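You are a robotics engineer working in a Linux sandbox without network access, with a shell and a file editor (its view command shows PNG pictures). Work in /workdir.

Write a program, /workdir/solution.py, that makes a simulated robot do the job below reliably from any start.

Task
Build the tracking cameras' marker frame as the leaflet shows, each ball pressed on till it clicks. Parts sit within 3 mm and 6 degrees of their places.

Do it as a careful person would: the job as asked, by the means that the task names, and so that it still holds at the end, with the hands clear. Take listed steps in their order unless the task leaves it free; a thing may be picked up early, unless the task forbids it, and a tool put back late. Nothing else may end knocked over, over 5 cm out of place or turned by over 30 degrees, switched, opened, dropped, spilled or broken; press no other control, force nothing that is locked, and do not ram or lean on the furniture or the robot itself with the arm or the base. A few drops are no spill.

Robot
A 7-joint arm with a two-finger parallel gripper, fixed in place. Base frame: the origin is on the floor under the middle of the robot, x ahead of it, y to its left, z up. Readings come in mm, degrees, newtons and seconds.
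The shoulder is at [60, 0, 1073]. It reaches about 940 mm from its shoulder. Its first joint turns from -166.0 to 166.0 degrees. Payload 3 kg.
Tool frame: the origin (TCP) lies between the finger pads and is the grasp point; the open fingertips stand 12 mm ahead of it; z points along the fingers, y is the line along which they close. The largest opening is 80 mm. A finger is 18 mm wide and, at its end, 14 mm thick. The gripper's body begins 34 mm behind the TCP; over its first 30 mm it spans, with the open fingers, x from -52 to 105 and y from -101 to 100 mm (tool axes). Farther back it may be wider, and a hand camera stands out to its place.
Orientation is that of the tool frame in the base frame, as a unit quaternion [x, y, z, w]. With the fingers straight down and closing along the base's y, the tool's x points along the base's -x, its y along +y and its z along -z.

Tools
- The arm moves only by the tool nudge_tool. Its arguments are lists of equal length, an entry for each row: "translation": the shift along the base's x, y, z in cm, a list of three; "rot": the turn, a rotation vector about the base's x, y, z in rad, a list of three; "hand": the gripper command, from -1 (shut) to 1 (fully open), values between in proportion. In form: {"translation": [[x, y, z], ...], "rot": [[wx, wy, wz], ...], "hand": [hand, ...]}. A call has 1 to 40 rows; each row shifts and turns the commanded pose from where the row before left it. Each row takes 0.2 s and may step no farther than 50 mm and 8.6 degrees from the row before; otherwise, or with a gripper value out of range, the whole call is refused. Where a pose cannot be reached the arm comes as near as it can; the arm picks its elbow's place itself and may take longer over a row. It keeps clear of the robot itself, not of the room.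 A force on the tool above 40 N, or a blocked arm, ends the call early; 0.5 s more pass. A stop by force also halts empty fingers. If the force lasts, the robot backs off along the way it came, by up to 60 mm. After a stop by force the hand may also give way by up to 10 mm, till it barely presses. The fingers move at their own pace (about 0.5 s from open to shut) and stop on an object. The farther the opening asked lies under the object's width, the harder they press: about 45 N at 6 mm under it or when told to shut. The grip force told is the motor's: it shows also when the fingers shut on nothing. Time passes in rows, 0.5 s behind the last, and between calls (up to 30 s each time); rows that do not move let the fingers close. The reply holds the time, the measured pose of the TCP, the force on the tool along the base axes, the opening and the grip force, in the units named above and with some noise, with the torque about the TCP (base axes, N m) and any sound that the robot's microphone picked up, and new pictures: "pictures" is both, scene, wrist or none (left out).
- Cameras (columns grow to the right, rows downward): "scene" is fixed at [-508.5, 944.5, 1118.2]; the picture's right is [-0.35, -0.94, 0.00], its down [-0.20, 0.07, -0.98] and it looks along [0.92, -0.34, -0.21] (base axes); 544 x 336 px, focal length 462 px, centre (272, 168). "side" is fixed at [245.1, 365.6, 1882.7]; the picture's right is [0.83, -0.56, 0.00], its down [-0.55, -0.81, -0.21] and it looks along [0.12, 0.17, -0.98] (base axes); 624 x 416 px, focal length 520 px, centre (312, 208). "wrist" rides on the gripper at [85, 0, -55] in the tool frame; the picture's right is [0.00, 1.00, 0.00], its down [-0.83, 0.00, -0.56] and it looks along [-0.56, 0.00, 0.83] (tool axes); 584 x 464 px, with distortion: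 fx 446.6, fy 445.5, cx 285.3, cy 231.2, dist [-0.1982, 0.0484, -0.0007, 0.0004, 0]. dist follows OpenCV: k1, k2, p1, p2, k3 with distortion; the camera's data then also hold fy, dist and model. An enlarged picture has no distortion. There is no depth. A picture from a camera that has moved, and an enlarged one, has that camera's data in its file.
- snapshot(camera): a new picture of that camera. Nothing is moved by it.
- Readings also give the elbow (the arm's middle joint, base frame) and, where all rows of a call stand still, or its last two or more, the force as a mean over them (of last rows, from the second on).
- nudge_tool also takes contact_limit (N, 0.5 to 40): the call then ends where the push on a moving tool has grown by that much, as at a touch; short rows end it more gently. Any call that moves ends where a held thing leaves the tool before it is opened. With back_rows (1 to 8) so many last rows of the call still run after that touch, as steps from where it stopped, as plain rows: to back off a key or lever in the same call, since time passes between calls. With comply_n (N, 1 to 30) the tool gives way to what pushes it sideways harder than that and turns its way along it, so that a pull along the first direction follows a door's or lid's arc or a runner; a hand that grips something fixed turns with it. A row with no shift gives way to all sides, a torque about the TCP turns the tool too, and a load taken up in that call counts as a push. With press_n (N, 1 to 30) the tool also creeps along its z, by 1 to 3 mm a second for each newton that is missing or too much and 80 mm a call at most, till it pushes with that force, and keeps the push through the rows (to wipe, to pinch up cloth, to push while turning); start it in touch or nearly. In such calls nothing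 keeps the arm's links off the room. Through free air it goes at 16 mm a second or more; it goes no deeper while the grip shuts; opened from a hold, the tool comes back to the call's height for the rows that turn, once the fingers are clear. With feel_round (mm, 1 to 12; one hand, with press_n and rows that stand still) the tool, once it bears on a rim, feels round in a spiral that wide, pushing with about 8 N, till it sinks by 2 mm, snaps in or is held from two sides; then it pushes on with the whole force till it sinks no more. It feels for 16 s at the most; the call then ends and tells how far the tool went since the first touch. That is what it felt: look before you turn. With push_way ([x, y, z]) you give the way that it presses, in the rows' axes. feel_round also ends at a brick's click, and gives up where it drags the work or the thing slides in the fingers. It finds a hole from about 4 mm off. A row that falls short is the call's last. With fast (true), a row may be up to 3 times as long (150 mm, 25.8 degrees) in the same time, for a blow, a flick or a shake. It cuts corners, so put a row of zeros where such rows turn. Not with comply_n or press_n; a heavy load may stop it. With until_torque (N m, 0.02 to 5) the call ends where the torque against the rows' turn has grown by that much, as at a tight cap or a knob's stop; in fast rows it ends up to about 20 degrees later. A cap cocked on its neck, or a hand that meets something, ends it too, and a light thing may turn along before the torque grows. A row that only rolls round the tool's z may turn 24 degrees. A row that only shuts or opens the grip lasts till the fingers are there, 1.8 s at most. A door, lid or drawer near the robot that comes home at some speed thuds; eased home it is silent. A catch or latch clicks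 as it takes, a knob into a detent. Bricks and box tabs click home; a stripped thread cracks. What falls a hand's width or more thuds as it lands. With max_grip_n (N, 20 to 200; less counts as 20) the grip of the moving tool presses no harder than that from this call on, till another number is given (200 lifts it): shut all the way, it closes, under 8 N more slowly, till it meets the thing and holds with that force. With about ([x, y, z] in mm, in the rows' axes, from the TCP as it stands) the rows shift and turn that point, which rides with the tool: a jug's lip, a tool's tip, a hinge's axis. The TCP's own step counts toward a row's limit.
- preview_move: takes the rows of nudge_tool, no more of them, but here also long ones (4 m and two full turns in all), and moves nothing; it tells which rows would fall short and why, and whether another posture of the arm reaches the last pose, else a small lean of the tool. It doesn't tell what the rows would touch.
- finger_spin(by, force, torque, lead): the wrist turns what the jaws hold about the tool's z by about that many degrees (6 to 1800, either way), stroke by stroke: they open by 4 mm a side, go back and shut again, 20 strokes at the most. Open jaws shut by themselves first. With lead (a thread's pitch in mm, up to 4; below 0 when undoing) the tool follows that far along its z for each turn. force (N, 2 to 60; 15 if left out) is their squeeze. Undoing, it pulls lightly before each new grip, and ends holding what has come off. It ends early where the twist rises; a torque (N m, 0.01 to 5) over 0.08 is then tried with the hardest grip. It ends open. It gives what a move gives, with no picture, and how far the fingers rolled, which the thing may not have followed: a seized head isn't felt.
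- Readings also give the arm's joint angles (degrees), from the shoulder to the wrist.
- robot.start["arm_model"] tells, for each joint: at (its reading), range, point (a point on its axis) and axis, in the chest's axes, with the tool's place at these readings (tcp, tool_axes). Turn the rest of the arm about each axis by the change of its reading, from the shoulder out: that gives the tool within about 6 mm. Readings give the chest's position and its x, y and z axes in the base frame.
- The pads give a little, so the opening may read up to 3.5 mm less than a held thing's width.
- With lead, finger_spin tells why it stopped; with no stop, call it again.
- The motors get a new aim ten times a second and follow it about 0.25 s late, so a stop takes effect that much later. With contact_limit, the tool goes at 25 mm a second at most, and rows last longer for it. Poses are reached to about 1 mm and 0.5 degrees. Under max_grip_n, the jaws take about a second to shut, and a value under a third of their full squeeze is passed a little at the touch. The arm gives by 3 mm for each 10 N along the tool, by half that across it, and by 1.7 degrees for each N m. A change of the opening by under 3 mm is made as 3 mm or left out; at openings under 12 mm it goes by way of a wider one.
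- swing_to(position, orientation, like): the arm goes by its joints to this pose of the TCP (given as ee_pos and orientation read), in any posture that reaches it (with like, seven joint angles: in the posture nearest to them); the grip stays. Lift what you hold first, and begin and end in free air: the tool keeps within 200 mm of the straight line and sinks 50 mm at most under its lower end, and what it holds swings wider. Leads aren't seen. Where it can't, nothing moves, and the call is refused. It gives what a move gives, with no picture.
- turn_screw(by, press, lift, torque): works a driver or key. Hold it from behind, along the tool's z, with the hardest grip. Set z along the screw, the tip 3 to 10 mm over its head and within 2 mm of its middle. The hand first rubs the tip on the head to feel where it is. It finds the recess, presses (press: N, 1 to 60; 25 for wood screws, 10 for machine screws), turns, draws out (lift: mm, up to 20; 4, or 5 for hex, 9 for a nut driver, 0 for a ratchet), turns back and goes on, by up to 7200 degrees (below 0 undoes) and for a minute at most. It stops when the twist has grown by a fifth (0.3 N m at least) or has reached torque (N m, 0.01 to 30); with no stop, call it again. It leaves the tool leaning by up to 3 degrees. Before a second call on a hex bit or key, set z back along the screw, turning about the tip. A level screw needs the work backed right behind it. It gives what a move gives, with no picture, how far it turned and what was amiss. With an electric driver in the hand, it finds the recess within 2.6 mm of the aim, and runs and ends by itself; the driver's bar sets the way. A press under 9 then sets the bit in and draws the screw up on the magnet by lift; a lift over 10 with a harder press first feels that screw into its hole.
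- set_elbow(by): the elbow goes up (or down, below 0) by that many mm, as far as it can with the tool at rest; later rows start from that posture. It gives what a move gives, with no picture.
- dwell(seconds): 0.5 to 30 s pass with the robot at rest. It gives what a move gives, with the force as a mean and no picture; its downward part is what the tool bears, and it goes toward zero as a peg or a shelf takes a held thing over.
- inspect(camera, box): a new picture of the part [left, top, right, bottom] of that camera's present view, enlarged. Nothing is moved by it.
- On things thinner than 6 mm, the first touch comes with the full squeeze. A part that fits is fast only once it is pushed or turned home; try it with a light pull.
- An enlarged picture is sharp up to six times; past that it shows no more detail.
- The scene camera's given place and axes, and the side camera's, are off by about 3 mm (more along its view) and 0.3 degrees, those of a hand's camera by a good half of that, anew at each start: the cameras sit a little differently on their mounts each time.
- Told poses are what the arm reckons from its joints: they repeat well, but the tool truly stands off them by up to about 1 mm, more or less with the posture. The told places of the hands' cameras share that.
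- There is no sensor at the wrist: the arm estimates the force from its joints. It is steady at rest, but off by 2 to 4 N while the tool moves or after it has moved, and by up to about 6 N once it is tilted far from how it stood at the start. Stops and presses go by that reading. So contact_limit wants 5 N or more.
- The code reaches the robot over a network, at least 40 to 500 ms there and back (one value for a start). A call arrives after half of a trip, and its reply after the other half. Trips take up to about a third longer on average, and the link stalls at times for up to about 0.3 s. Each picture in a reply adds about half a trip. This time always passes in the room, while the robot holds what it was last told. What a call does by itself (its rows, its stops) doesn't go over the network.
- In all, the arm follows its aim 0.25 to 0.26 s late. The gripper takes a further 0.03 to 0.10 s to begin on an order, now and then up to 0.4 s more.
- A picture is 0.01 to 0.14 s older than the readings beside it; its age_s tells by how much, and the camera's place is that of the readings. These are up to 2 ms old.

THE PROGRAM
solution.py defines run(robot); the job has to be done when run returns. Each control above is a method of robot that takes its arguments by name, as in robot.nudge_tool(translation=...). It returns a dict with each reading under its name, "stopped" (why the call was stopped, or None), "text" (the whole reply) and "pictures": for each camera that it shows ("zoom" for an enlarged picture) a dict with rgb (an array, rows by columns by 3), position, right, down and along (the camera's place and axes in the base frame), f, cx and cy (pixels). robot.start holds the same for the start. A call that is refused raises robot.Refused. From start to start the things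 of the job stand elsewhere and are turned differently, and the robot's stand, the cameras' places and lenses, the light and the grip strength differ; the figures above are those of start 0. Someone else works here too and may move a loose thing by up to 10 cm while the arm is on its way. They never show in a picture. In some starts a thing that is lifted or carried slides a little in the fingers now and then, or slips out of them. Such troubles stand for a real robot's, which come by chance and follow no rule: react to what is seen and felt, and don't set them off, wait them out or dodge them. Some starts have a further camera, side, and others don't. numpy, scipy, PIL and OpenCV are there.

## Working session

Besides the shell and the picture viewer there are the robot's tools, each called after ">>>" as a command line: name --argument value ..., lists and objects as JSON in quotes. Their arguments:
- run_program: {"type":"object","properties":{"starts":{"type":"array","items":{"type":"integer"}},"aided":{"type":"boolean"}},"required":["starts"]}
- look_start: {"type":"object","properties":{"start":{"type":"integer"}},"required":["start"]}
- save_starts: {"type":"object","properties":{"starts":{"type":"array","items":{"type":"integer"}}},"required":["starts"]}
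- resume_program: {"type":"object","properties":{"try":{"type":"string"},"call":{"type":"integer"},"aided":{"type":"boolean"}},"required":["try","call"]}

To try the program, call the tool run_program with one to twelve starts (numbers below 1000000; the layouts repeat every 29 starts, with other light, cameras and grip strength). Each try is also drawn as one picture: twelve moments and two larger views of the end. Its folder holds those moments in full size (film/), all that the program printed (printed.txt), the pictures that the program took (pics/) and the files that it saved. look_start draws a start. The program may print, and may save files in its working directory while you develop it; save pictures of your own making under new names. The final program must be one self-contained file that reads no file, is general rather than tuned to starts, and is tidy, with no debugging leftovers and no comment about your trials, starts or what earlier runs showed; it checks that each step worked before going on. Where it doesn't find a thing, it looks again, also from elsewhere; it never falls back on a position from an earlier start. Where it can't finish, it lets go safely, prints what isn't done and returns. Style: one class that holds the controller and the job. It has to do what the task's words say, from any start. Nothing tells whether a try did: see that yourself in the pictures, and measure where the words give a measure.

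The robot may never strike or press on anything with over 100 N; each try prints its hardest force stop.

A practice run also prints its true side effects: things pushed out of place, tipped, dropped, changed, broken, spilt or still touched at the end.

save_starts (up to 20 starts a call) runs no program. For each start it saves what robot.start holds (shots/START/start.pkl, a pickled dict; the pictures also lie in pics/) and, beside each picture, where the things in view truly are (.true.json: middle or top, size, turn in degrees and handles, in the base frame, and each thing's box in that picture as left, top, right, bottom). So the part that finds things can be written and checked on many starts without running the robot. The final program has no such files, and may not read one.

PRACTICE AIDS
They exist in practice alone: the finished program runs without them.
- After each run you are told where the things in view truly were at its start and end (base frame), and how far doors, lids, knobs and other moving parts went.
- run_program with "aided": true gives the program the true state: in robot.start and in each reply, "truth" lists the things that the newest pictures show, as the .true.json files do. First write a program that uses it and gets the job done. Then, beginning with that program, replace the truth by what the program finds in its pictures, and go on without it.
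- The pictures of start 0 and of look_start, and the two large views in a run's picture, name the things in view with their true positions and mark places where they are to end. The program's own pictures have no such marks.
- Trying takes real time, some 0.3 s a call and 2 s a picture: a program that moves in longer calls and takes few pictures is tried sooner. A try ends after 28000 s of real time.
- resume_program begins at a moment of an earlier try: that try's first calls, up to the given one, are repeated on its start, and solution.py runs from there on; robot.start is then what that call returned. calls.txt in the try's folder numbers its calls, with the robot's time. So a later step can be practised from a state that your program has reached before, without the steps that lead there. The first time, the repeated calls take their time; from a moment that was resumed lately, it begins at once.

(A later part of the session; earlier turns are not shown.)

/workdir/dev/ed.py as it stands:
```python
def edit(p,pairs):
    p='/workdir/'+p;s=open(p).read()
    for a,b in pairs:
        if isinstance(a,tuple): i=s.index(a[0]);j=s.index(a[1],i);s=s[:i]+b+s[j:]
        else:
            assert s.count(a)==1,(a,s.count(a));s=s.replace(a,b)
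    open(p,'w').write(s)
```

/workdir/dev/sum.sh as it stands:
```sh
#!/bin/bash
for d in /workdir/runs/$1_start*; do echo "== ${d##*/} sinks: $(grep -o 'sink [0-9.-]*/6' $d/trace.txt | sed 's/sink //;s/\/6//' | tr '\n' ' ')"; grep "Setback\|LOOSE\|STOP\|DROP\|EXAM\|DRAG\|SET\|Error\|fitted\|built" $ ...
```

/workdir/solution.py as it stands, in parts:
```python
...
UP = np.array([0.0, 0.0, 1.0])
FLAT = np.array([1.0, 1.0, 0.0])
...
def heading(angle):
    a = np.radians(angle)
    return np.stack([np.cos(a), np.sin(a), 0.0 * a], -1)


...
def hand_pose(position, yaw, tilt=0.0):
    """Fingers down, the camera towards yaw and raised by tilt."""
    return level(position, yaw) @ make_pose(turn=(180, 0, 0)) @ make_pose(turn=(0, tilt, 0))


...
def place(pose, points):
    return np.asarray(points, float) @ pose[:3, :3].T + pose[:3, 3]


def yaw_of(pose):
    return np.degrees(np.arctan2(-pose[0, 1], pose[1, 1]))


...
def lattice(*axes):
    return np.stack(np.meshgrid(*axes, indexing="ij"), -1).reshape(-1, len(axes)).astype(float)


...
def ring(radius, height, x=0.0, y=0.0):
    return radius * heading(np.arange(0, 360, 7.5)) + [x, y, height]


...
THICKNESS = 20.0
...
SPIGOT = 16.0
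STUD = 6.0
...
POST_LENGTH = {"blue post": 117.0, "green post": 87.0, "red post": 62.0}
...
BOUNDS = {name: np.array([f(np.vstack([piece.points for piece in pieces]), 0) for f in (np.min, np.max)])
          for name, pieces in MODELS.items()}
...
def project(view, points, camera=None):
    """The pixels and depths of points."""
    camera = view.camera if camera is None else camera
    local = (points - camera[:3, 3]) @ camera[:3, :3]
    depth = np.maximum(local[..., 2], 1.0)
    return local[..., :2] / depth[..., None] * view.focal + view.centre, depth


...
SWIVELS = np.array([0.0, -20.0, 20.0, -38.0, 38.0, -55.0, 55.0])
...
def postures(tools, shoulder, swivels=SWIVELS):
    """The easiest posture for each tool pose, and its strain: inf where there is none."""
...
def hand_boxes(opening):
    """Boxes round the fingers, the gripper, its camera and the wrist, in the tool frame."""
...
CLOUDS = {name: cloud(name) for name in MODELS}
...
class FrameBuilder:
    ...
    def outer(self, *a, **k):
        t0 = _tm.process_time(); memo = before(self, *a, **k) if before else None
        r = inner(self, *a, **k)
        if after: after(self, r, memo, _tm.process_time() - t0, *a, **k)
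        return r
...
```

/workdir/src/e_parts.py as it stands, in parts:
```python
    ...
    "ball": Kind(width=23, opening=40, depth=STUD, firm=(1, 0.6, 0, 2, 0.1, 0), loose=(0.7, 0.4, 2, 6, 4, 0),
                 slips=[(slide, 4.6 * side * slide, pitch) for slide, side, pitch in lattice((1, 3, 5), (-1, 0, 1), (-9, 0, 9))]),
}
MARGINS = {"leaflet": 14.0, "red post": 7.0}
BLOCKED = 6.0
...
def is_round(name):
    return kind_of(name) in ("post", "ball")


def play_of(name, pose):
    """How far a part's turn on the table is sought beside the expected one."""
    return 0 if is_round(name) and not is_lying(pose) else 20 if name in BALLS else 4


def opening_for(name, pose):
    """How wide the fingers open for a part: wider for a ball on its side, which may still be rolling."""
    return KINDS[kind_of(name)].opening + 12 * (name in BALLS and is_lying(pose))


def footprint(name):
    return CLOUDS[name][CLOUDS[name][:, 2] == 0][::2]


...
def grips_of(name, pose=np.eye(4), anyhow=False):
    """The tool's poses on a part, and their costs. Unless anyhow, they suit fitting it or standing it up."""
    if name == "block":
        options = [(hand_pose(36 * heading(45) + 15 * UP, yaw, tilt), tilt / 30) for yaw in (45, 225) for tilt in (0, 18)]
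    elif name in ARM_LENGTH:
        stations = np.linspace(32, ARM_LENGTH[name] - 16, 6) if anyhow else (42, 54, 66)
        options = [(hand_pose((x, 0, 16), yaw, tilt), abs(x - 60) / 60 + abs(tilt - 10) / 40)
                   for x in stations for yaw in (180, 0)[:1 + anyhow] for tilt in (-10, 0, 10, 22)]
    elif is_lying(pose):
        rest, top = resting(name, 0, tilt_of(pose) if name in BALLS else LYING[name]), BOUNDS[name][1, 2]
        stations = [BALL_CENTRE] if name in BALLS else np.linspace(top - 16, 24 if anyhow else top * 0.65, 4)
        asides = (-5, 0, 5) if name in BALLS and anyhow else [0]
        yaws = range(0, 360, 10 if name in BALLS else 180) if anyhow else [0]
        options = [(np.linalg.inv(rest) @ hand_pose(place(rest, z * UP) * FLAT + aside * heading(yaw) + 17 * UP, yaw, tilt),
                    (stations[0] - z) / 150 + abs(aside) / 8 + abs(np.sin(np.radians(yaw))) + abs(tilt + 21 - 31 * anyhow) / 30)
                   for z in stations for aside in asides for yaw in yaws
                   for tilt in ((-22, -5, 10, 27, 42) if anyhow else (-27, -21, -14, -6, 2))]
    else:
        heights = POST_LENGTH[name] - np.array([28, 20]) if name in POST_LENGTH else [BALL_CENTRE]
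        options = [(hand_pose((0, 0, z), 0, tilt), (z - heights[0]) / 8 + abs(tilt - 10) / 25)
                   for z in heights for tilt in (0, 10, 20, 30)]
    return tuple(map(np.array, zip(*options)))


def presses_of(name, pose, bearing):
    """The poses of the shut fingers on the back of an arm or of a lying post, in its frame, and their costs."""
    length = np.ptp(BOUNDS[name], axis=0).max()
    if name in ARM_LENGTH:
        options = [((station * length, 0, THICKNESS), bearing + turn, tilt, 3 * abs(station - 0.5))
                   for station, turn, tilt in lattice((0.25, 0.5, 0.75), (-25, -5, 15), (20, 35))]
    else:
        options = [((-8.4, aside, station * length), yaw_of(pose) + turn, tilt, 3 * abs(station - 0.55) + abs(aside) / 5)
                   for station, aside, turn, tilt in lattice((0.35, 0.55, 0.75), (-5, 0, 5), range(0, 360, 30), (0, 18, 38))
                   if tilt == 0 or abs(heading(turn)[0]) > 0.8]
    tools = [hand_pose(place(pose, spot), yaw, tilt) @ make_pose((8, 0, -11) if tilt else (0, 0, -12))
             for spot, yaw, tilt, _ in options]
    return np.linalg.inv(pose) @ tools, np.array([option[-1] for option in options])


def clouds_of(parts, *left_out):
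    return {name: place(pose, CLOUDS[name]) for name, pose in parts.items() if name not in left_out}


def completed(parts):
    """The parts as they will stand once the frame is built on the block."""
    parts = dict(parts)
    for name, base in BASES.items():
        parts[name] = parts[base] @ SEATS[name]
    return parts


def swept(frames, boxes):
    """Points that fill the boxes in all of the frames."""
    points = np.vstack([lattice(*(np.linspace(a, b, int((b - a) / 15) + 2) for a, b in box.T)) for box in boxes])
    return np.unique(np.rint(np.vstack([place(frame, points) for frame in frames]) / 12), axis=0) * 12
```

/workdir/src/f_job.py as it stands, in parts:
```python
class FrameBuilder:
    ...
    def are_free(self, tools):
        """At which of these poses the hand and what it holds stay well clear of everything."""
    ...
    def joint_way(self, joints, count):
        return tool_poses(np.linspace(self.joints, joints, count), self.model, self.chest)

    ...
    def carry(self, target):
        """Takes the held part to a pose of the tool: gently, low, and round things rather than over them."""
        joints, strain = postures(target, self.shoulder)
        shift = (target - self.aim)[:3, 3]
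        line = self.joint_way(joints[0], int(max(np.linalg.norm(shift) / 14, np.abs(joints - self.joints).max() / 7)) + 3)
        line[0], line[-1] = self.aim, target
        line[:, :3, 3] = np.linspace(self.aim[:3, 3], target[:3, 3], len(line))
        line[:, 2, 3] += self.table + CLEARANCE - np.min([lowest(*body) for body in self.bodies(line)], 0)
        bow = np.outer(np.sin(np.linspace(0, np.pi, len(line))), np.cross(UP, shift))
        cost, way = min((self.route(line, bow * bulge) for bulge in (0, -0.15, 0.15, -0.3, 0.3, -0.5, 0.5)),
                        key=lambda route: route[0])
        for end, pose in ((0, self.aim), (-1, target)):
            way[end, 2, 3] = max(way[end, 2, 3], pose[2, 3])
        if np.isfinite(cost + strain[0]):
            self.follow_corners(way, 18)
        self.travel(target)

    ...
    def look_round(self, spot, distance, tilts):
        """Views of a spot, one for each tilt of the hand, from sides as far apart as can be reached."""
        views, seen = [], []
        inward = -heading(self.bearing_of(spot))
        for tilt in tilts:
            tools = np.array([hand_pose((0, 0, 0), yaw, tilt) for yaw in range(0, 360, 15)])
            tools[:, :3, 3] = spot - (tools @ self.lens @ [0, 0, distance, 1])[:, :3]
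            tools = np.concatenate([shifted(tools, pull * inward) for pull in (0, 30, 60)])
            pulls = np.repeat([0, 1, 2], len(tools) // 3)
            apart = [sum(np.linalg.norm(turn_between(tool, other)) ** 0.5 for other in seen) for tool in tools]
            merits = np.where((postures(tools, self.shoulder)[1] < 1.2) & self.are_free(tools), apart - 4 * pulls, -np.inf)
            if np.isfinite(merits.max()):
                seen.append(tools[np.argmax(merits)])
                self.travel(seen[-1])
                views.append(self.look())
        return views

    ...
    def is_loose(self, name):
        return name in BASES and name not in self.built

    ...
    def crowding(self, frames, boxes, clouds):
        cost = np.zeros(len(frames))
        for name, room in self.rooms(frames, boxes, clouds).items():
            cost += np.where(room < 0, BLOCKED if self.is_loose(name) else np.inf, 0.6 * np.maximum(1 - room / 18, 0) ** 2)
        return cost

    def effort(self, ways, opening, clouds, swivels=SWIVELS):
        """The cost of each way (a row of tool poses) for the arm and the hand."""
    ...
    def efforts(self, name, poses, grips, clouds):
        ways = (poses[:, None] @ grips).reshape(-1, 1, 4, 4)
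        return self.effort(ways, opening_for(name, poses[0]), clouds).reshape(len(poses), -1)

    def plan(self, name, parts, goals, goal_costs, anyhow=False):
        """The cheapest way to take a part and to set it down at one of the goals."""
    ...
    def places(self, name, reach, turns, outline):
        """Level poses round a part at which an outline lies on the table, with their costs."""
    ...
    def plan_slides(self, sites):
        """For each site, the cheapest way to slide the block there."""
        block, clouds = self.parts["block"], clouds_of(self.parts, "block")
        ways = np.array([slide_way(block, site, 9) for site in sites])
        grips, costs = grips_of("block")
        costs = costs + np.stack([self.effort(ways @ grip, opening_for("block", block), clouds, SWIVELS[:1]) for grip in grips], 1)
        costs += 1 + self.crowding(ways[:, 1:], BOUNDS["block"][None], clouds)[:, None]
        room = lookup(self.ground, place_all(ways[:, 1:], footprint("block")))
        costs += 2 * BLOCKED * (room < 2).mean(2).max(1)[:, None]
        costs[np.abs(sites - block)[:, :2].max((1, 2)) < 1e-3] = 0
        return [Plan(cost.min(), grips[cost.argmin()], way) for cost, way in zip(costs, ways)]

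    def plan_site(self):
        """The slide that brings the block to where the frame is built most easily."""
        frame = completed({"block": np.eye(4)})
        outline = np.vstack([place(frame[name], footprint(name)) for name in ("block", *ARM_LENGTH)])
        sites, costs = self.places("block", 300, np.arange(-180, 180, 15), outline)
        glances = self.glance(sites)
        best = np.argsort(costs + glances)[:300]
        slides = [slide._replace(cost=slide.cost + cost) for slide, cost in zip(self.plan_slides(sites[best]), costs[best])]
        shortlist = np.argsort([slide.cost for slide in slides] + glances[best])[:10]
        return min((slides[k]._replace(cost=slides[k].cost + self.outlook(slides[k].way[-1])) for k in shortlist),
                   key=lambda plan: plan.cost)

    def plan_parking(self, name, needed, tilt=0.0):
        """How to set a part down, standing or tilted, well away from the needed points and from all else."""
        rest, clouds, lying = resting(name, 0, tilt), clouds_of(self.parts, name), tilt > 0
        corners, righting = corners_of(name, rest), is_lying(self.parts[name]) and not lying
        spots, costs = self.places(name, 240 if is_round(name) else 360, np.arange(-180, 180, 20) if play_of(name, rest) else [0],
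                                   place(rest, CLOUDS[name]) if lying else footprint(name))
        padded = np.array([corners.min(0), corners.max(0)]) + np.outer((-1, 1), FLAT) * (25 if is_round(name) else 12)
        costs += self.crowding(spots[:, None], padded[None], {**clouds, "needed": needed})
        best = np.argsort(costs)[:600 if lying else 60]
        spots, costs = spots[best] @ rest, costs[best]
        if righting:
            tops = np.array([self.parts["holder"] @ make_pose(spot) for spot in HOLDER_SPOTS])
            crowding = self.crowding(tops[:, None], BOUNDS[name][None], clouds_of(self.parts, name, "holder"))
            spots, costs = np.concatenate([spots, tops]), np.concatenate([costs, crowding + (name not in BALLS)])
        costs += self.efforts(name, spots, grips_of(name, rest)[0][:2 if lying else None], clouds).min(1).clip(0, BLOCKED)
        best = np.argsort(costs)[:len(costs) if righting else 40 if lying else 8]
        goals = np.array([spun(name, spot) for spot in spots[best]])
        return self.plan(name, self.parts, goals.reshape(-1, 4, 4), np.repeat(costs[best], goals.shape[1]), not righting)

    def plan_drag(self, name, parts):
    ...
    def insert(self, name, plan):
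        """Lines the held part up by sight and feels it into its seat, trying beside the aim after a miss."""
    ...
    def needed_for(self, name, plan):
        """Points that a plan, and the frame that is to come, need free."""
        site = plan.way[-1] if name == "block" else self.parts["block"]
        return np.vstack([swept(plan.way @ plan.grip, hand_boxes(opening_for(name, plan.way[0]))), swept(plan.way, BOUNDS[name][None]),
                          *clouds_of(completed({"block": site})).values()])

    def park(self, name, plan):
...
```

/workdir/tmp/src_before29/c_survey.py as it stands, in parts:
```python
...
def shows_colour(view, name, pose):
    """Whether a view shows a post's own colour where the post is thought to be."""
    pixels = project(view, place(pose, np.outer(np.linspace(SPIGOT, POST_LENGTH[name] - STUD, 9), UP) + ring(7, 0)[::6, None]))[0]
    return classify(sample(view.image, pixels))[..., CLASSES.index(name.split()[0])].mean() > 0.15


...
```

```bash
cd /workdir && python - <<'EOF'
import sys; sys.path.insert(0,'dev')
from ed import edit
edit('src/c_survey.py',[
('''    pixels = project(view, place(pose, np.outer(np.linspace(SPIGOT, POST_LENGTH[name] - STUD, 9), UP) + ring(7, 0)[::6, None]))[0]
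''','''    points = np.outer(np.linspace(SPIGOT, POST_LENGTH[name] - STUD, 9), UP) + ring(7, 0)[::6, None]
    pixels = project(view, place(pose, points))[0]
''')])
edit('src/e_parts.py',[
('''                 slips=[(slide, 4.6 * side * slide, pitch) for slide, side, pitch in lattice((1, 3, 5), (-1, 0, 1), (-9, 0, 9))]),
''','''                 slips=[(slide, 4.6 * side * slide, pitch)
                        for slide, side, pitch in lattice((1, 3, 5), (-1, 0, 1), (-9, 0, 9))]),
'''),
('''        options = [(hand_pose(36 * heading(45) + 15 * UP, yaw, tilt), tilt / 30) for yaw in (45, 225) for tilt in (0, 18)]
''','''        options = [(hand_pose(36 * heading(45) + 15 * UP, yaw, tilt), tilt / 30)
                   for yaw in (45, 225) for tilt in (0, 18)]
'''),
('''        options = [(np.linalg.inv(rest) @ hand_pose(place(rest, z * UP) * FLAT + aside * heading(yaw) + 17 * UP, yaw, tilt),
                    (stations[0] - z) / 150 + abs(aside) / 8 + abs(np.sin(np.radians(yaw))) + abs(tilt + 21 - 31 * anyhow) / 30)
                   for z in stations for aside in asides for yaw in yaws
                   for tilt in ((-22, -5, 10, 27, 42) if anyhow else (-27, -21, -14, -6, 2))]
''','''        tilts, easiest = ((-22, -5, 10, 27, 42), 10) if anyhow else ((-27, -21, -14, -6, 2), -21)
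        upright = np.linalg.inv(rest)
        options = [(upright @ hand_pose(place(rest, z * UP) * FLAT + aside * heading(yaw) + 17 * UP, yaw, tilt),
                    (stations[0] - z) / 150 + abs(aside) / 8 + abs(heading(yaw)[1]) + abs(tilt - easiest) / 30)
                   for z, aside, yaw, tilt in lattice(stations, asides, yaws, tilts)]
'''),
('''        options = [((-8.4, aside, station * length), yaw_of(pose) + turn, tilt, 3 * abs(station - 0.55) + abs(aside) / 5)
                   for station, aside, turn, tilt in lattice((0.35, 0.55, 0.75), (-5, 0, 5), range(0, 360, 30), (0, 18, 38))
                   if tilt == 0 or abs(heading(turn)[0]) > 0.8]
''','''        choices = lattice((0.35, 0.55, 0.75), (-5, 0, 5), range(0, 360, 30), (0, 18, 38))
        options = [((-8.4, aside, share * length), yaw_of(pose) + turn, tilt, 3 * abs(share - 0.55) + abs(aside) / 5)
                   for share, aside, turn, tilt in choices if tilt == 0 or abs(heading(turn)[0]) > 0.8]
'''),
('''        options = [((station * length, 0, THICKNESS), bearing + turn, tilt, 3 * abs(station - 0.5))
                   for station, turn, tilt in''','''        options = [((share * length, 0, THICKNESS), bearing + turn, tilt, 3 * abs(share - 0.5))
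                   for share, turn, tilt in'''),
])
edit('src/f_job.py',[
('''        line = self.joint_way(joints[0], int(max(np.linalg.norm(shift) / 14, np.abs(joints - self.joints).max() / 7)) + 3)
''','''        count = int(max(np.linalg.norm(shift) / 14, np.abs(joints - self.joints).max() / 7)) + 3
        line = self.joint_way(joints[0], count)
'''),
('''            merits = np.where((postures(tools, self.shoulder)[1] < 1.2) & self.are_free(tools), apart - 4 * pulls, -np.inf)
''','''            possible = (postures(tools, self.shoulder)[1] < 1.2) & self.are_free(tools)
            merits = np.where(possible, apart - 4 * pulls, -np.inf)
'''),
('''            cost += np.where(room < 0, BLOCKED if self.is_loose(name) else np.inf, 0.6 * np.maximum(1 - room / 18, 0) ** 2)
''','''            clash = BLOCKED if self.is_loose(name) else np.inf
            cost += np.where(room < 0, clash, 0.6 * np.maximum(1 - room / 18, 0) ** 2)
'''),
('''        costs = costs + np.stack([self.effort(ways @ grip, opening_for("block", block), clouds, SWIVELS[:1]) for grip in grips], 1)
''','''        opening = opening_for("block", block)
        costs = costs + np.stack([self.effort(ways @ grip, opening, clouds, SWIVELS[:1]) for grip in grips], 1)
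'''),
('''        slides = [slide._replace(cost=slide.cost + cost) for slide, cost in zip(self.plan_slides(sites[best]), costs[best])]
''','''        slides = [slide._replace(cost=slide.cost + cost)
                  for slide, cost in zip(self.plan_slides(sites[best]), costs[best])]
'''),
('''        spots, costs = self.places(name, 240 if is_round(name) else 360, np.arange(-180, 180, 20) if play_of(name, rest) else [0],
                                   place(rest, CLOUDS[name]) if lying else footprint(name))
''','''        turns = np.arange(-180, 180, 20) if play_of(name, rest) else [0]
        covered = place(rest, CLOUDS[name]) if lying else footprint(name)
        spots, costs = self.places(name, 240 if is_round(name) else 360, turns, covered)
'''),
('''        costs += self.efforts(name, spots, grips_of(name, rest)[0][:2 if lying else None], clouds).min(1).clip(0, BLOCKED)
''','''        grips = grips_of(name, rest)[0][:2 if lying else None]
        costs += self.efforts(name, spots, grips, clouds).min(1).clip(0, BLOCKED)
'''),
('''        return self.plan(name, self.parts, goals.reshape(-1, 4, 4), np.repeat(costs[best], goals.shape[1]), not righting)
''','''        costs = np.repeat(costs[best], goals.shape[1])
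        return self.plan(name, self.parts, goals.reshape(-1, 4, 4), costs, not righting)
'''),
('''        return np.vstack([swept(plan.way @ plan.grip, hand_boxes(opening_for(name, plan.way[0]))), swept(plan.way, BOUNDS[name][None]),
                          *clouds_of(completed({"block": site})).values()])
''','''        return np.vstack([swept(plan.way @ plan.grip, hand_boxes(opening_for(name, plan.way[0]))),
                          swept(plan.way, BOUNDS[name][None]), *clouds_of(completed({"block": site})).values()])
'''),
])
EOF
awk 'length>120{print FILENAME":"FNR": "length}' src/*.py; ./build.sh; python -m pyflakes solution.py 2>/dev/null | head
```

```text
1805 solution.py
```

>>> run_program --starts '[87,88,89,90,91,92,93,94,95,96,97,98]'

```text
start 87: the program ran to its end; ended at 683 s after 483 calls; force stops 0; side effects: none; picture: runs/029_start87/film.png
truly, at the start (base frame, mm): corner block middle [337.0, 597.0, 784.0], turned -24.0 degrees; red arm middle [214.0, 697.0, 784.0], turned -82.0 degrees; green arm middle [396.0, 722.0, 784.0], turned -33.0 degrees; green post middle [530.0, 498.0, 823.0], turned -61.0 degrees; blue post middle [556.0, 450.0, 838.0], turned -61.0 degrees; red post middle [640.0, 303.0, 805.0], turned -98.0 degrees; marker ball middle [531.0, 373.0, 811.0], turned -61.0 degrees; marker ball middle [504.0, 421.0, 811.0], turned -61.0 degrees; marker ball middle [477.0, 469.0, 811.0], turned -61.0 degrees; marker holder middle [530.0, 436.0, 788.0], turned -61.0 degrees
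truly, at the end (base frame, mm): corner block middle [317.0, 577.0, 784.0], turned -52.0 degrees; red arm middle [383.0, 493.0, 784.0], turned -52.0 degrees; green arm middle [385.0, 630.0, 784.0], turned 38.0 degrees; green post middle [423.0, 660.0, 821.0], turned -82.0 degrees; blue post middle [316.0, 577.0, 836.0], turned -68.0 degrees; red post middle [426.0, 439.0, 809.0], turned -105.0 degrees; marker ball middle [426.0, 439.0, 849.0], turned -54.0 degrees; marker ball middle [316.0, 577.0, 904.0], turned -67.0 degrees; marker ball middle [423.0, 660.0, 874.0], turned -82.0 degrees; marker holder middle [530.0, 436.0, 788.0], turned -61.0 degrees; charging plug middle [559.0, 754.0, 778.0], turned 141.0 degrees
Setback: the red arm has left the fingers.
Setback: the green arm has left the fingers.
The frame is built.
cpu 124

start 88: the program ran to its end; ended at 588 s after 409 calls; force stops 0; side effects: none; picture: runs/029_start88/film.png
truly, at the start (base frame, mm): corner block middle [473.0, 378.0, 784.0], turned 56.0 degrees; red arm middle [279.0, 518.0, 784.0], turned 147.0 degrees; green arm middle [486.0, 516.0, 784.0], turned -48.0 degrees; green post middle [689.0, 343.0, 823.0], turned -10.0 degrees; blue post middle [743.0, 334.0, 838.0], turned -10.0 degrees; red post middle [633.0, 115.0, 805.0], turned 73.0 degrees; marker ball middle [787.0, 265.0, 811.0], turned -10.0 degrees; marker ball middle [733.0, 274.0, 811.0], turned -10.0 degrees; marker ball middle [679.0, 284.0, 811.0], turned -10.0 degrees
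truly, at the end (base frame, mm): corner block middle [453.0, 356.0, 784.0], turned 42.0 degrees; red arm middle [532.0, 428.0, 784.0], turned 42.0 degrees; green arm middle [395.0, 421.0, 784.0], turned 132.0 degrees; green post middle [362.0, 457.0, 821.0], turned -17.0 degrees; blue post middle [452.0, 357.0, 836.0], turned -17.0 degrees; red post middle [582.0, 474.0, 809.0], turned 71.0 degrees; marker ball middle [582.0, 474.0, 849.0], turned -15.0 degrees; marker ball middle [362.0, 457.0, 874.0], turned -18.0 degrees; marker ball middle [452.0, 357.0, 904.0], turned -33.0 degrees; charging plug middle [595.0, 577.0, 778.0], turned 141.0 degrees; marker holder middle [738.0, 304.0, 788.0], turned -10.0 degrees; black charging lead middle [828.0, 604.0, 777.0]; leaflet middle [434.0, 824.0, 907.0], turned -60.0 degrees
The frame is built.
cpu 67

start 89: the program ran to its end; ended at 638 s after 433 calls; force stops 0; side effects: none; picture: runs/029_start89/film.png
truly, at the start (base frame, mm): corner block middle [555.0, 484.0, 784.0], turned -168.0 degrees; red arm middle [171.0, 705.0, 784.0], turned 128.0 degrees; green arm middle [353.0, 488.0, 784.0], turned -67.0 degrees; green post middle [578.0, 305.0, 823.0], turned -46.0 degrees; blue post middle [616.0, 266.0, 838.0], turned -46.0 degrees; red post middle [713.0, 454.0, 805.0], turned -137.0 degrees; marker ball middle [612.0, 185.0, 811.0], turned -46.0 degrees; marker ball middle [573.0, 224.0, 811.0], turned -46.0 degrees; marker ball middle [535.0, 264.0, 811.0], turned -46.0 degrees; marker holder middle [595.0, 245.0, 788.0], turned -46.0 degrees
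truly, at the end (base frame, mm): corner block middle [514.0, 507.0, 784.0], turned 148.0 degrees; red arm middle [423.0, 563.0, 784.0], turned 148.0 degrees; green arm middle [468.0, 433.0, 784.0], turned -122.0 degrees; green post middle [442.0, 392.0, 821.0], turned -77.0 degrees; blue post middle [514.0, 507.0, 836.0], turned -47.0 degrees; red post middle [365.0, 600.0, 809.0], turned -140.0 degrees; marker ball middle [365.0, 600.0, 849.0], turned -48.0 degrees; marker ball middle [514.0, 507.0, 904.0], turned -47.0 degrees; marker ball middle [442.0, 392.0, 874.0], turned -62.0 degrees; charging plug middle [559.0, 683.0, 778.0], turned 141.0 degrees; leaflet middle [328.0, 879.0, 907.0], turned -56.0 degrees
The frame is built.
cpu 93

start 90: the program ran to its end; ended at 561 s after 456 calls; force stops 0; side effects: none; picture: runs/029_start90/film.png
truly, at the start (base frame, mm): corner block middle [357.0, 695.0, 784.0], turned -44.0 degrees; red arm middle [461.0, 508.0, 784.0], turned -87.0 degrees; green arm middle [236.0, 744.0, 784.0], turned -99.0 degrees; green post middle [608.0, 357.0, 823.0], turned -50.0 degrees; blue post middle [643.0, 315.0, 838.0], turned -50.0 degrees; red post middle [581.0, 486.0, 805.0], turned 82.0 degrees; marker ball middle [633.0, 234.0, 811.0], turned -50.0 degrees; marker ball middle [597.0, 276.0, 811.0], turned -50.0 degrees; marker ball middle [562.0, 318.0, 811.0], turned -50.0 degrees
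truly, at the end (base frame, mm): corner block middle [338.0, 555.0, 784.0], turned -47.0 degrees; red arm middle [411.0, 477.0, 784.0], turned -47.0 degrees; green arm middle [401.0, 614.0, 784.0], turned 43.0 degrees; green post middle [437.0, 648.0, 821.0], turned -61.0 degrees; blue post middle [338.0, 556.0, 836.0], turned -47.0 degrees; red post middle [458.0, 426.0, 809.0], turned 79.0 degrees; marker ball middle [458.0, 426.0, 849.0], turned -47.0 degrees; marker ball middle [437.0, 648.0, 874.0], turned -47.0 degrees; marker ball middle [338.0, 556.0, 904.0], turned -47.0 degrees; marker holder middle [620.0, 295.0, 788.0], turned -50.0 degrees; charging plug middle [594.0, 718.0, 778.0], turned 141.0 degrees
The frame is built.
cpu 61

start 91: the program ran to its end; ended at 806 s after 439 calls; force stops 0; side effects: none; picture: runs/029_start91/film.png
truly, at the start (base frame, mm): corner block middle [351.0, 668.0, 784.0], turned -108.0 degrees; red arm middle [176.0, 731.0, 784.0], turned -26.0 degrees; green arm middle [254.0, 829.0, 784.0], turned 2.0 degrees; green post middle [580.0, 434.0, 823.0], turned -53.0 degrees; blue post middle [614.0, 391.0, 838.0], turned -53.0 degrees; red post middle [522.0, 526.0, 805.0], turned 179.0 degrees; marker ball middle [599.0, 310.0, 811.0], turned -53.0 degrees; marker ball middle [566.0, 354.0, 811.0], turned -53.0 degrees; marker ball middle [533.0, 398.0, 811.0], turned -53.0 degrees
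truly, at the end (base frame, mm): corner block middle [408.0, 617.0, 784.0], turned 174.0 degrees; red arm middle [302.0, 628.0, 784.0], turned 174.0 degrees; green arm middle [399.0, 531.0, 784.0], turned -96.0 degrees; green post middle [394.0, 483.0, 821.0], turned -66.0 degrees; blue post middle [409.0, 617.0, 836.0], turned -51.0 degrees; red post middle [234.0, 635.0, 809.0], turned -173.0 degrees; marker ball middle [409.0, 617.0, 904.0], turned -81.0 degrees; marker ball middle [394.0, 483.0, 874.0], turned -36.0 degrees; marker ball middle [234.0, 635.0, 849.0], turned -50.0 degrees; charging plug middle [524.0, 789.0, 778.0], turned 141.0 degrees
The frame is built.
cpu 124

start 92: the program ran to its end; ended at 573 s after 427 calls; force stops 0; side effects: none; picture: runs/029_start92/film.png
truly, at the start (base frame, mm): corner block middle [360.0, 535.0, 784.0], turned -178.0 degrees; red arm middle [174.0, 768.0, 784.0], turned -152.0 degrees; green arm middle [277.0, 646.0, 784.0], turned 72.0 degrees; green post middle [495.0, 415.0, 823.0], turned -42.0 degrees; blue post middle [535.0, 378.0, 838.0], turned -42.0 degrees; red post middle [671.0, 239.0, 805.0], turned -2.0 degrees; marker ball middle [536.0, 297.0, 811.0], turned -42.0 degrees; marker ball middle [495.0, 334.0, 811.0], turned -42.0 degrees; marker ball middle [454.0, 371.0, 811.0], turned -42.0 degrees; marker holder middle [515.0, 356.0, 788.0], turned -42.0 degrees; charging plug middle [559.0, 683.0, 778.0], turned 141.0 degrees
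truly, at the end (base frame, mm): corner block middle [343.0, 516.0, 784.0], turned 20.0 degrees; red arm middle [443.0, 553.0, 784.0], turned 20.0 degrees; green arm middle [312.0, 598.0, 784.0], turned 110.0 degrees; green post middle [295.0, 644.0, 821.0], turned -39.0 degrees; blue post middle [343.0, 516.0, 836.0], turned -40.0 degrees; red post middle [508.0, 577.0, 809.0], turned 4.0 degrees; marker ball middle [508.0, 577.0, 849.0], turned -55.0 degrees; marker ball middle [295.0, 644.0, 874.0], turned -55.0 degrees; marker ball middle [343.0, 516.0, 904.0], turned -40.0 degrees; charging plug middle [559.0, 683.0, 778.0], turned 141.0 degrees; marker holder middle [515.0, 356.0, 788.0], turned -42.0 degrees; leaflet middle [417.0, 927.0, 907.0], turned -30.0 degrees; black charging lead middle [793.0, 710.0, 777.0]
The frame is built.
cpu 67

start 93: the program ran to its end; ended at 1098 s after 720 calls; force stops 0; side effects: none; picture: runs/029_start93/film.png
truly, at the start (base frame, mm): corner block middle [754.0, 325.0, 784.0], turned 94.0 degrees; red arm middle [753.0, 530.0, 784.0], turned -107.0 degrees; green arm middle [894.0, 303.0, 784.0], turned -73.0 degrees; green post middle [769.0, 65.0, 823.0], turned -73.0 degrees; blue post middle [785.0, 12.0, 838.0], turned -73.0 degrees; red post middle [851.0, 144.0, 805.0], turned 56.0 degrees; marker ball middle [743.0, -58.0, 811.0], turned -73.0 degrees; marker ball middle [728.0, -5.0, 811.0], turned -73.0 degrees; marker ball middle [712.0, 48.0, 811.0], turned -73.0 degrees
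truly, at the end (base frame, mm): corner block middle [834.0, 218.0, 784.0], turned 121.0 degrees; red arm middle [778.0, 309.0, 784.0], turned 122.0 degrees; green arm middle [760.0, 172.0, 784.0], turned -149.0 degrees; green post middle [719.0, 147.0, 821.0], turned -74.0 degrees; blue post middle [835.0, 218.0, 836.0], turned -44.0 degrees; red post middle [741.0, 367.0, 809.0], turned 58.0 degrees; marker ball middle [835.0, 218.0, 904.0], turned -134.0 degrees; marker ball middle [719.0, 147.0, 874.0], turned -74.0 degrees; marker ball middle [741.0, 367.0, 849.0], turned -59.0 degrees; leaflet middle [1068.0, 483.0, 907.0], turned -89.0 degrees; charging plug middle [1028.0, 187.0, 778.0], turned 96.0 degrees; marker holder middle [756.0, 4.0, 788.0], turned -73.0 degrees
The frame is built.
cpu 176

start 94: the program ran to its end; ended at 781 s after 524 calls; force stops 0; side effects: none; picture: runs/029_start94/film.png
truly, at the start (base frame, mm): corner block middle [498.0, 511.0, 784.0], turned 99.0 degrees; red arm middle [188.0, 778.0, 784.0], turned -58.0 degrees; green arm middle [305.0, 820.0, 784.0], turned -160.0 degrees; green post middle [635.0, 423.0, 823.0], turned -54.0 degrees; blue post middle [667.0, 379.0, 838.0], turned -54.0 degrees; red post middle [562.0, 578.0, 805.0], turned 115.0 degrees; marker ball middle [650.0, 299.0, 811.0], turned -54.0 degrees; marker ball middle [618.0, 344.0, 811.0], turned -54.0 degrees; marker ball middle [586.0, 388.0, 811.0], turned -54.0 degrees
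truly, at the end (base frame, mm): corner block middle [475.0, 602.0, 784.0], turned 169.0 degrees; red arm middle [370.0, 623.0, 784.0], turned 169.0 degrees; green arm middle [458.0, 517.0, 784.0], turned -102.0 degrees; green post middle [448.0, 469.0, 821.0], turned -57.0 degrees; blue post middle [475.0, 602.0, 836.0], turned -56.0 degrees; red post middle [302.0, 636.0, 809.0], turned 119.0 degrees; marker ball middle [475.0, 602.0, 904.0], turned -26.0 degrees; marker ball middle [448.0, 469.0, 874.0], turned -26.0 degrees; marker ball middle [302.0, 636.0, 849.0], turned -57.0 degrees; charging plug middle [595.0, 789.0, 778.0], turned 141.0 degrees; leaflet middle [429.0, 1000.0, 907.0], turned -33.0 degrees
Setback: the block has left the fingers.
The frame is built.
cpu 129

start 95: the program ran to its end; ended at 659 s after 444 calls; force stops 0; side effects: none; picture: runs/029_start95/film.png
truly, at the start (base frame, mm): corner block middle [281.0, 527.0, 784.0], turned -133.0 degrees; red arm middle [289.0, 687.0, 784.0], turned -45.0 degrees; green arm middle [133.0, 760.0, 784.0], turned -109.0 degrees; green post middle [551.0, 368.0, 823.0], turned -34.0 degrees; blue post middle [596.0, 337.0, 838.0], turned -34.0 degrees; red post middle [568.0, 509.0, 805.0], turned -105.0 degrees; marker ball middle [609.0, 257.0, 811.0], turned -34.0 degrees; marker ball middle [563.0, 287.0, 811.0], turned -34.0 degrees; marker ball middle [517.0, 318.0, 811.0], turned -34.0 degrees
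truly, at the end (base frame, mm): corner block middle [321.0, 548.0, 784.0], turned -62.0 degrees; red arm middle [371.0, 454.0, 784.0], turned -62.0 degrees; green arm middle [399.0, 589.0, 784.0], turned 27.0 degrees; green post middle [443.0, 611.0, 821.0], turned -32.0 degrees; blue post middle [321.0, 548.0, 836.0], turned -31.0 degrees; red post middle [403.0, 393.0, 809.0], turned -107.0 degrees; marker ball middle [321.0, 548.0, 904.0], turned -47.0 degrees; marker ball middle [403.0, 393.0, 849.0], turned -32.0 degrees; marker ball middle [443.0, 611.0, 874.0], turned -33.0 degrees; marker holder middle [580.0, 312.0, 788.0], turned -34.0 degrees; charging plug middle [524.0, 718.0, 778.0], turned 141.0 degrees
The frame is built.
cpu 62

start 96: the program ran to its end; ended at 570 s after 432 calls; force stops 0; side effects: none; picture: runs/029_start96/film.png
truly, at the start (base frame, mm): corner block middle [523.0, 517.0, 784.0], turned -109.0 degrees; red arm middle [420.0, 622.0, 784.0], turned -96.0 degrees; green arm middle [249.0, 695.0, 784.0], turned -174.0 degrees; green post middle [736.0, 464.0, 823.0], turned -48.0 degrees; blue post middle [772.0, 423.0, 838.0], turned -48.0 degrees; red post middle [672.0, 239.0, 805.0], turned 5.0 degrees; marker ball middle [765.0, 342.0, 811.0], turned -48.0 degrees; marker ball middle [728.0, 383.0, 811.0], turned -48.0 degrees; marker ball middle [691.0, 424.0, 811.0], turned -48.0 degrees
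truly, at the end (base frame, mm): corner block middle [523.0, 517.0, 784.0], turned 166.0 degrees; red arm middle [420.0, 543.0, 784.0], turned 166.0 degrees; green arm middle [502.0, 432.0, 784.0], turned -104.0 degrees; green post middle [491.0, 384.0, 821.0], turned -89.0 degrees; blue post middle [523.0, 517.0, 836.0], turned -44.0 degrees; red post middle [353.0, 560.0, 809.0], turned 21.0 degrees; marker ball middle [353.0, 560.0, 849.0], turned -44.0 degrees; marker ball middle [491.0, 384.0, 874.0], turned -29.0 degrees; marker ball middle [523.0, 517.0, 904.0], turned -29.0 degrees; charging plug middle [630.0, 683.0, 778.0], turned 141.0 degrees; leaflet middle [473.0, 931.0, 907.0], turned -62.0 degrees
The frame is built.
cpu 85

start 97: the program ran to its end; ended at 590 s after 423 calls; force stops 0; side effects: none; picture: runs/029_start97/film.png
truly, at the start (base frame, mm): corner block middle [567.0, 37.0, 784.0], turned 56.0 degrees; red arm middle [569.0, 461.0, 784.0], turned -163.0 degrees; green arm middle [595.0, 275.0, 784.0], turned 38.0 degrees; green post middle [590.0, -152.0, 823.0], turned -99.0 degrees; blue post middle [582.0, -207.0, 838.0], turned -99.0 degrees; red post middle [826.0, -70.0, 805.0], turned 169.0 degrees; marker ball middle [514.0, -252.0, 811.0], turned -99.0 degrees; marker ball middle [522.0, -198.0, 811.0], turned -99.0 degrees; marker ball middle [531.0, -143.0, 811.0], turned -99.0 degrees; marker holder middle [552.0, -202.0, 788.0], turned -99.0 degrees
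truly, at the end (base frame, mm): corner block middle [567.0, 35.0, 784.0], turned 0.0 degrees; red arm middle [674.0, 35.0, 784.0], turned 0.0 degrees; green arm middle [567.0, 122.0, 784.0], turned 90.0 degrees; green post middle [567.0, 171.0, 821.0], turned -104.0 degrees; blue post middle [567.0, 35.0, 836.0], turned -105.0 degrees; red post middle [742.0, 35.0, 809.0], turned 153.0 degrees; marker ball middle [567.0, 171.0, 874.0], turned -60.0 degrees; marker ball middle [742.0, 35.0, 849.0], turned -90.0 degrees; marker ball middle [567.0, 35.0, 904.0], turned -106.0 degrees; charging plug middle [828.0, 137.0, 778.0], turned 96.0 degrees; black charging lead middle [1012.0, -8.0, 777.0]; marker holder middle [552.0, -202.0, 788.0], turned -99.0 degrees; leaflet middle [842.0, 414.0, 907.0], turned -88.0 degrees
The frame is built.
cpu 68

start 98: the program ran to its end; ended at 605 s after 387 calls; force stops 0; side effects: none; picture: runs/029_start98/film.png
truly, at the start (base frame, mm): corner block middle [394.0, 522.0, 784.0], turned 57.0 degrees; red arm middle [138.0, 794.0, 784.0], turned 95.0 degrees; green arm middle [239.0, 645.0, 784.0], turned 94.0 degrees; green post middle [548.0, 530.0, 823.0], turned -6.0 degrees; blue post middle [602.0, 524.0, 838.0], turned -6.0 degrees; red post middle [611.0, 293.0, 805.0], turned -170.0 degrees; marker ball middle [650.0, 458.0, 811.0], turned -6.0 degrees; marker ball middle [596.0, 464.0, 811.0], turned -6.0 degrees; marker ball middle [541.0, 470.0, 811.0], turned -6.0 degrees
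truly, at the end (base frame, mm): corner block middle [374.0, 460.0, 784.0], turned 58.0 degrees; red arm middle [431.0, 551.0, 784.0], turned 58.0 degrees; green arm middle [301.0, 506.0, 784.0], turned 148.0 degrees; green post middle [259.0, 532.0, 821.0], turned -2.0 degrees; blue post middle [374.0, 460.0, 836.0], turned -2.0 degrees; red post middle [468.0, 609.0, 809.0], turned -173.0 degrees; marker ball middle [468.0, 609.0, 849.0], turned -17.0 degrees; marker ball middle [259.0, 532.0, 874.0], turned -17.0 degrees; marker ball middle [374.0, 460.0, 904.0], turned -18.0 degrees; charging plug middle [524.0, 718.0, 778.0], turned 141.0 degrees; marker holder middle [599.0, 494.0, 788.0], turned -6.0 degrees; leaflet middle [338.0, 911.0, 907.0], turned -42.0 degrees; black charging lead middle [757.0, 746.0, 777.0]
The frame is built.
cpu 67
```

```bash
cd /workdir; ls runs/029_start87; dev/sum.sh 029 190 14
```

```text
calls.txt
film
film.png
log.pkl
pics
printed.txt
solution.py
trace.txt
== 029_start87 sinks: 6.6 6.8 6.5 6.2 6.5 7.3 6.4 6.9 
[156 p27] DROP red arm at [382.46 619.41 799.69] from (array([210., 715., 791.]), 144.8) ['stopped in row 40: the held thing left the tool; the commanded pose is now the measured one'] ['fol
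Setback: the red arm has left the fingers.
[218 p38] EXAM red arm [337.29 681.03 784.95] yaw 129 tilt 0 cpu 9 TRUE ((0, 0, 0),)
[308 p46] DROP green arm at [339.64 606.6  812.82] from (array([388., 728., 791.]), 302.9) ['stopped in row 12: the held thing left the tool; the commanded pose is now the measured one'] ['f
Setback: the green arm has left the fingers.
[346 p57] EXAM green arm [396.22 665.35 784.94] yaw 24 tilt 0 cpu 5 TRUE ((0, 0, 0),)
[556 p84]    grip first ball d [-1.34 -2.71  1.39] [-7.71  3.76 -0.  ] tcp [-0.18  0.63 16.41] LOOSE
[660 p96]    grip third ball d [-0.88 -2.96  2.33] [-9.02  1.81  0.  ] tcp [-0.27  0.97 16.57] LOOSE
The frame is built.
== 029_start88 sinks: 6.0 6.3 6.0 7.1 6.5 6.8 6.9 6.2 
[173 p28]    grip red arm d [-0.82  0.6   2.53] [-0.02  4.05 -0.06] tcp [53.94 -0.15 16.86] LOOSE
The frame is built.
== 029_start89 sinks: 7.4 7.3 6.4 7.1 6.7 6.7 6.7 6.5 
[571 p70] EXAM third ball [612.01 184.72 812.63] yaw -0 tilt 0 cpu 3 TRUE ((0, 0, 0),)
The frame is built.
== 029_start90 sinks: 7.6 6.9 3.0 6.1 7.0 6.1 6.4 6.0 6.9 
The frame is built.
== 029_start91 sinks: 1.5 6.6 7.5 6.2 6.1 6.7 6.5 6.1 6.4 
[207 p28] DRAG green arm
[319 p40]    grip red arm d [-0.39  1.03  2.87] [-0.07  3.97 -0.24] tcp [53.74 -0.55 16.27] LOOSE
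The frame is built.
== 029_start92 sinks: 6.4 7.3 6.2 6.6 6.0 6.7 7.0 6.2 
The frame is built.
== 029_start93 sinks: 6.2 6.2 7.1 6.0 6.0 6.9 6.0 3.1 2.6 2.5 3.1 2.6 6.0 
[133 p25] DRAG red arm
[178 p34] DRAG red arm
[248 p43] DRAG green arm
[316 p52] DRAG green arm
[427 p64] DRAG green arm
[554 p79] SET [706.59 321.05 775.4 ] False
The frame is built.
== 029_start94 sinks: 3.0 7.6 7.0 7.4 6.8 6.1 6.4 7.0 6.1 
[144 p24] DROP block at [455.57 629.98 774.33] from None [] ['site_block', 'slide_block', '_follow2', 'follow']
Setback: the block has left the fingers.
[259 p38] SET [224.38 728.   775.22] False
[259 p38] DRAG green arm
[427 p57]    grip green arm d [ 0.26 -0.2   1.51] [0.   0.56 0.02] tcp [66.83 -0.06 15.83] LOOSE
[746 p93]    grip third ball d [-0.07 -2.52  2.05] [-6.3  -0.86 -0.  ] tcp [-0.17  0.19 16.66] LOOSE
The frame is built.
== 029_start95 sinks: 6.0 6.9 7.3 6.8 6.4 6.6 6.1 6.9 
The frame is built.
== 029_start96 sinks: 6.4 7.5 7.0 7.0 6.7 6.6 6.3 6.5 
The frame is built.
== 029_start97 sinks: 6.2 7.5 7.1 6.3 7.0 7.0 6.2 7.0 
The frame is built.
== 029_start98 sinks: 6.7 7.1 6.2 6.0 6.3 6.3 6.0 6.2 
The frame is built.
```

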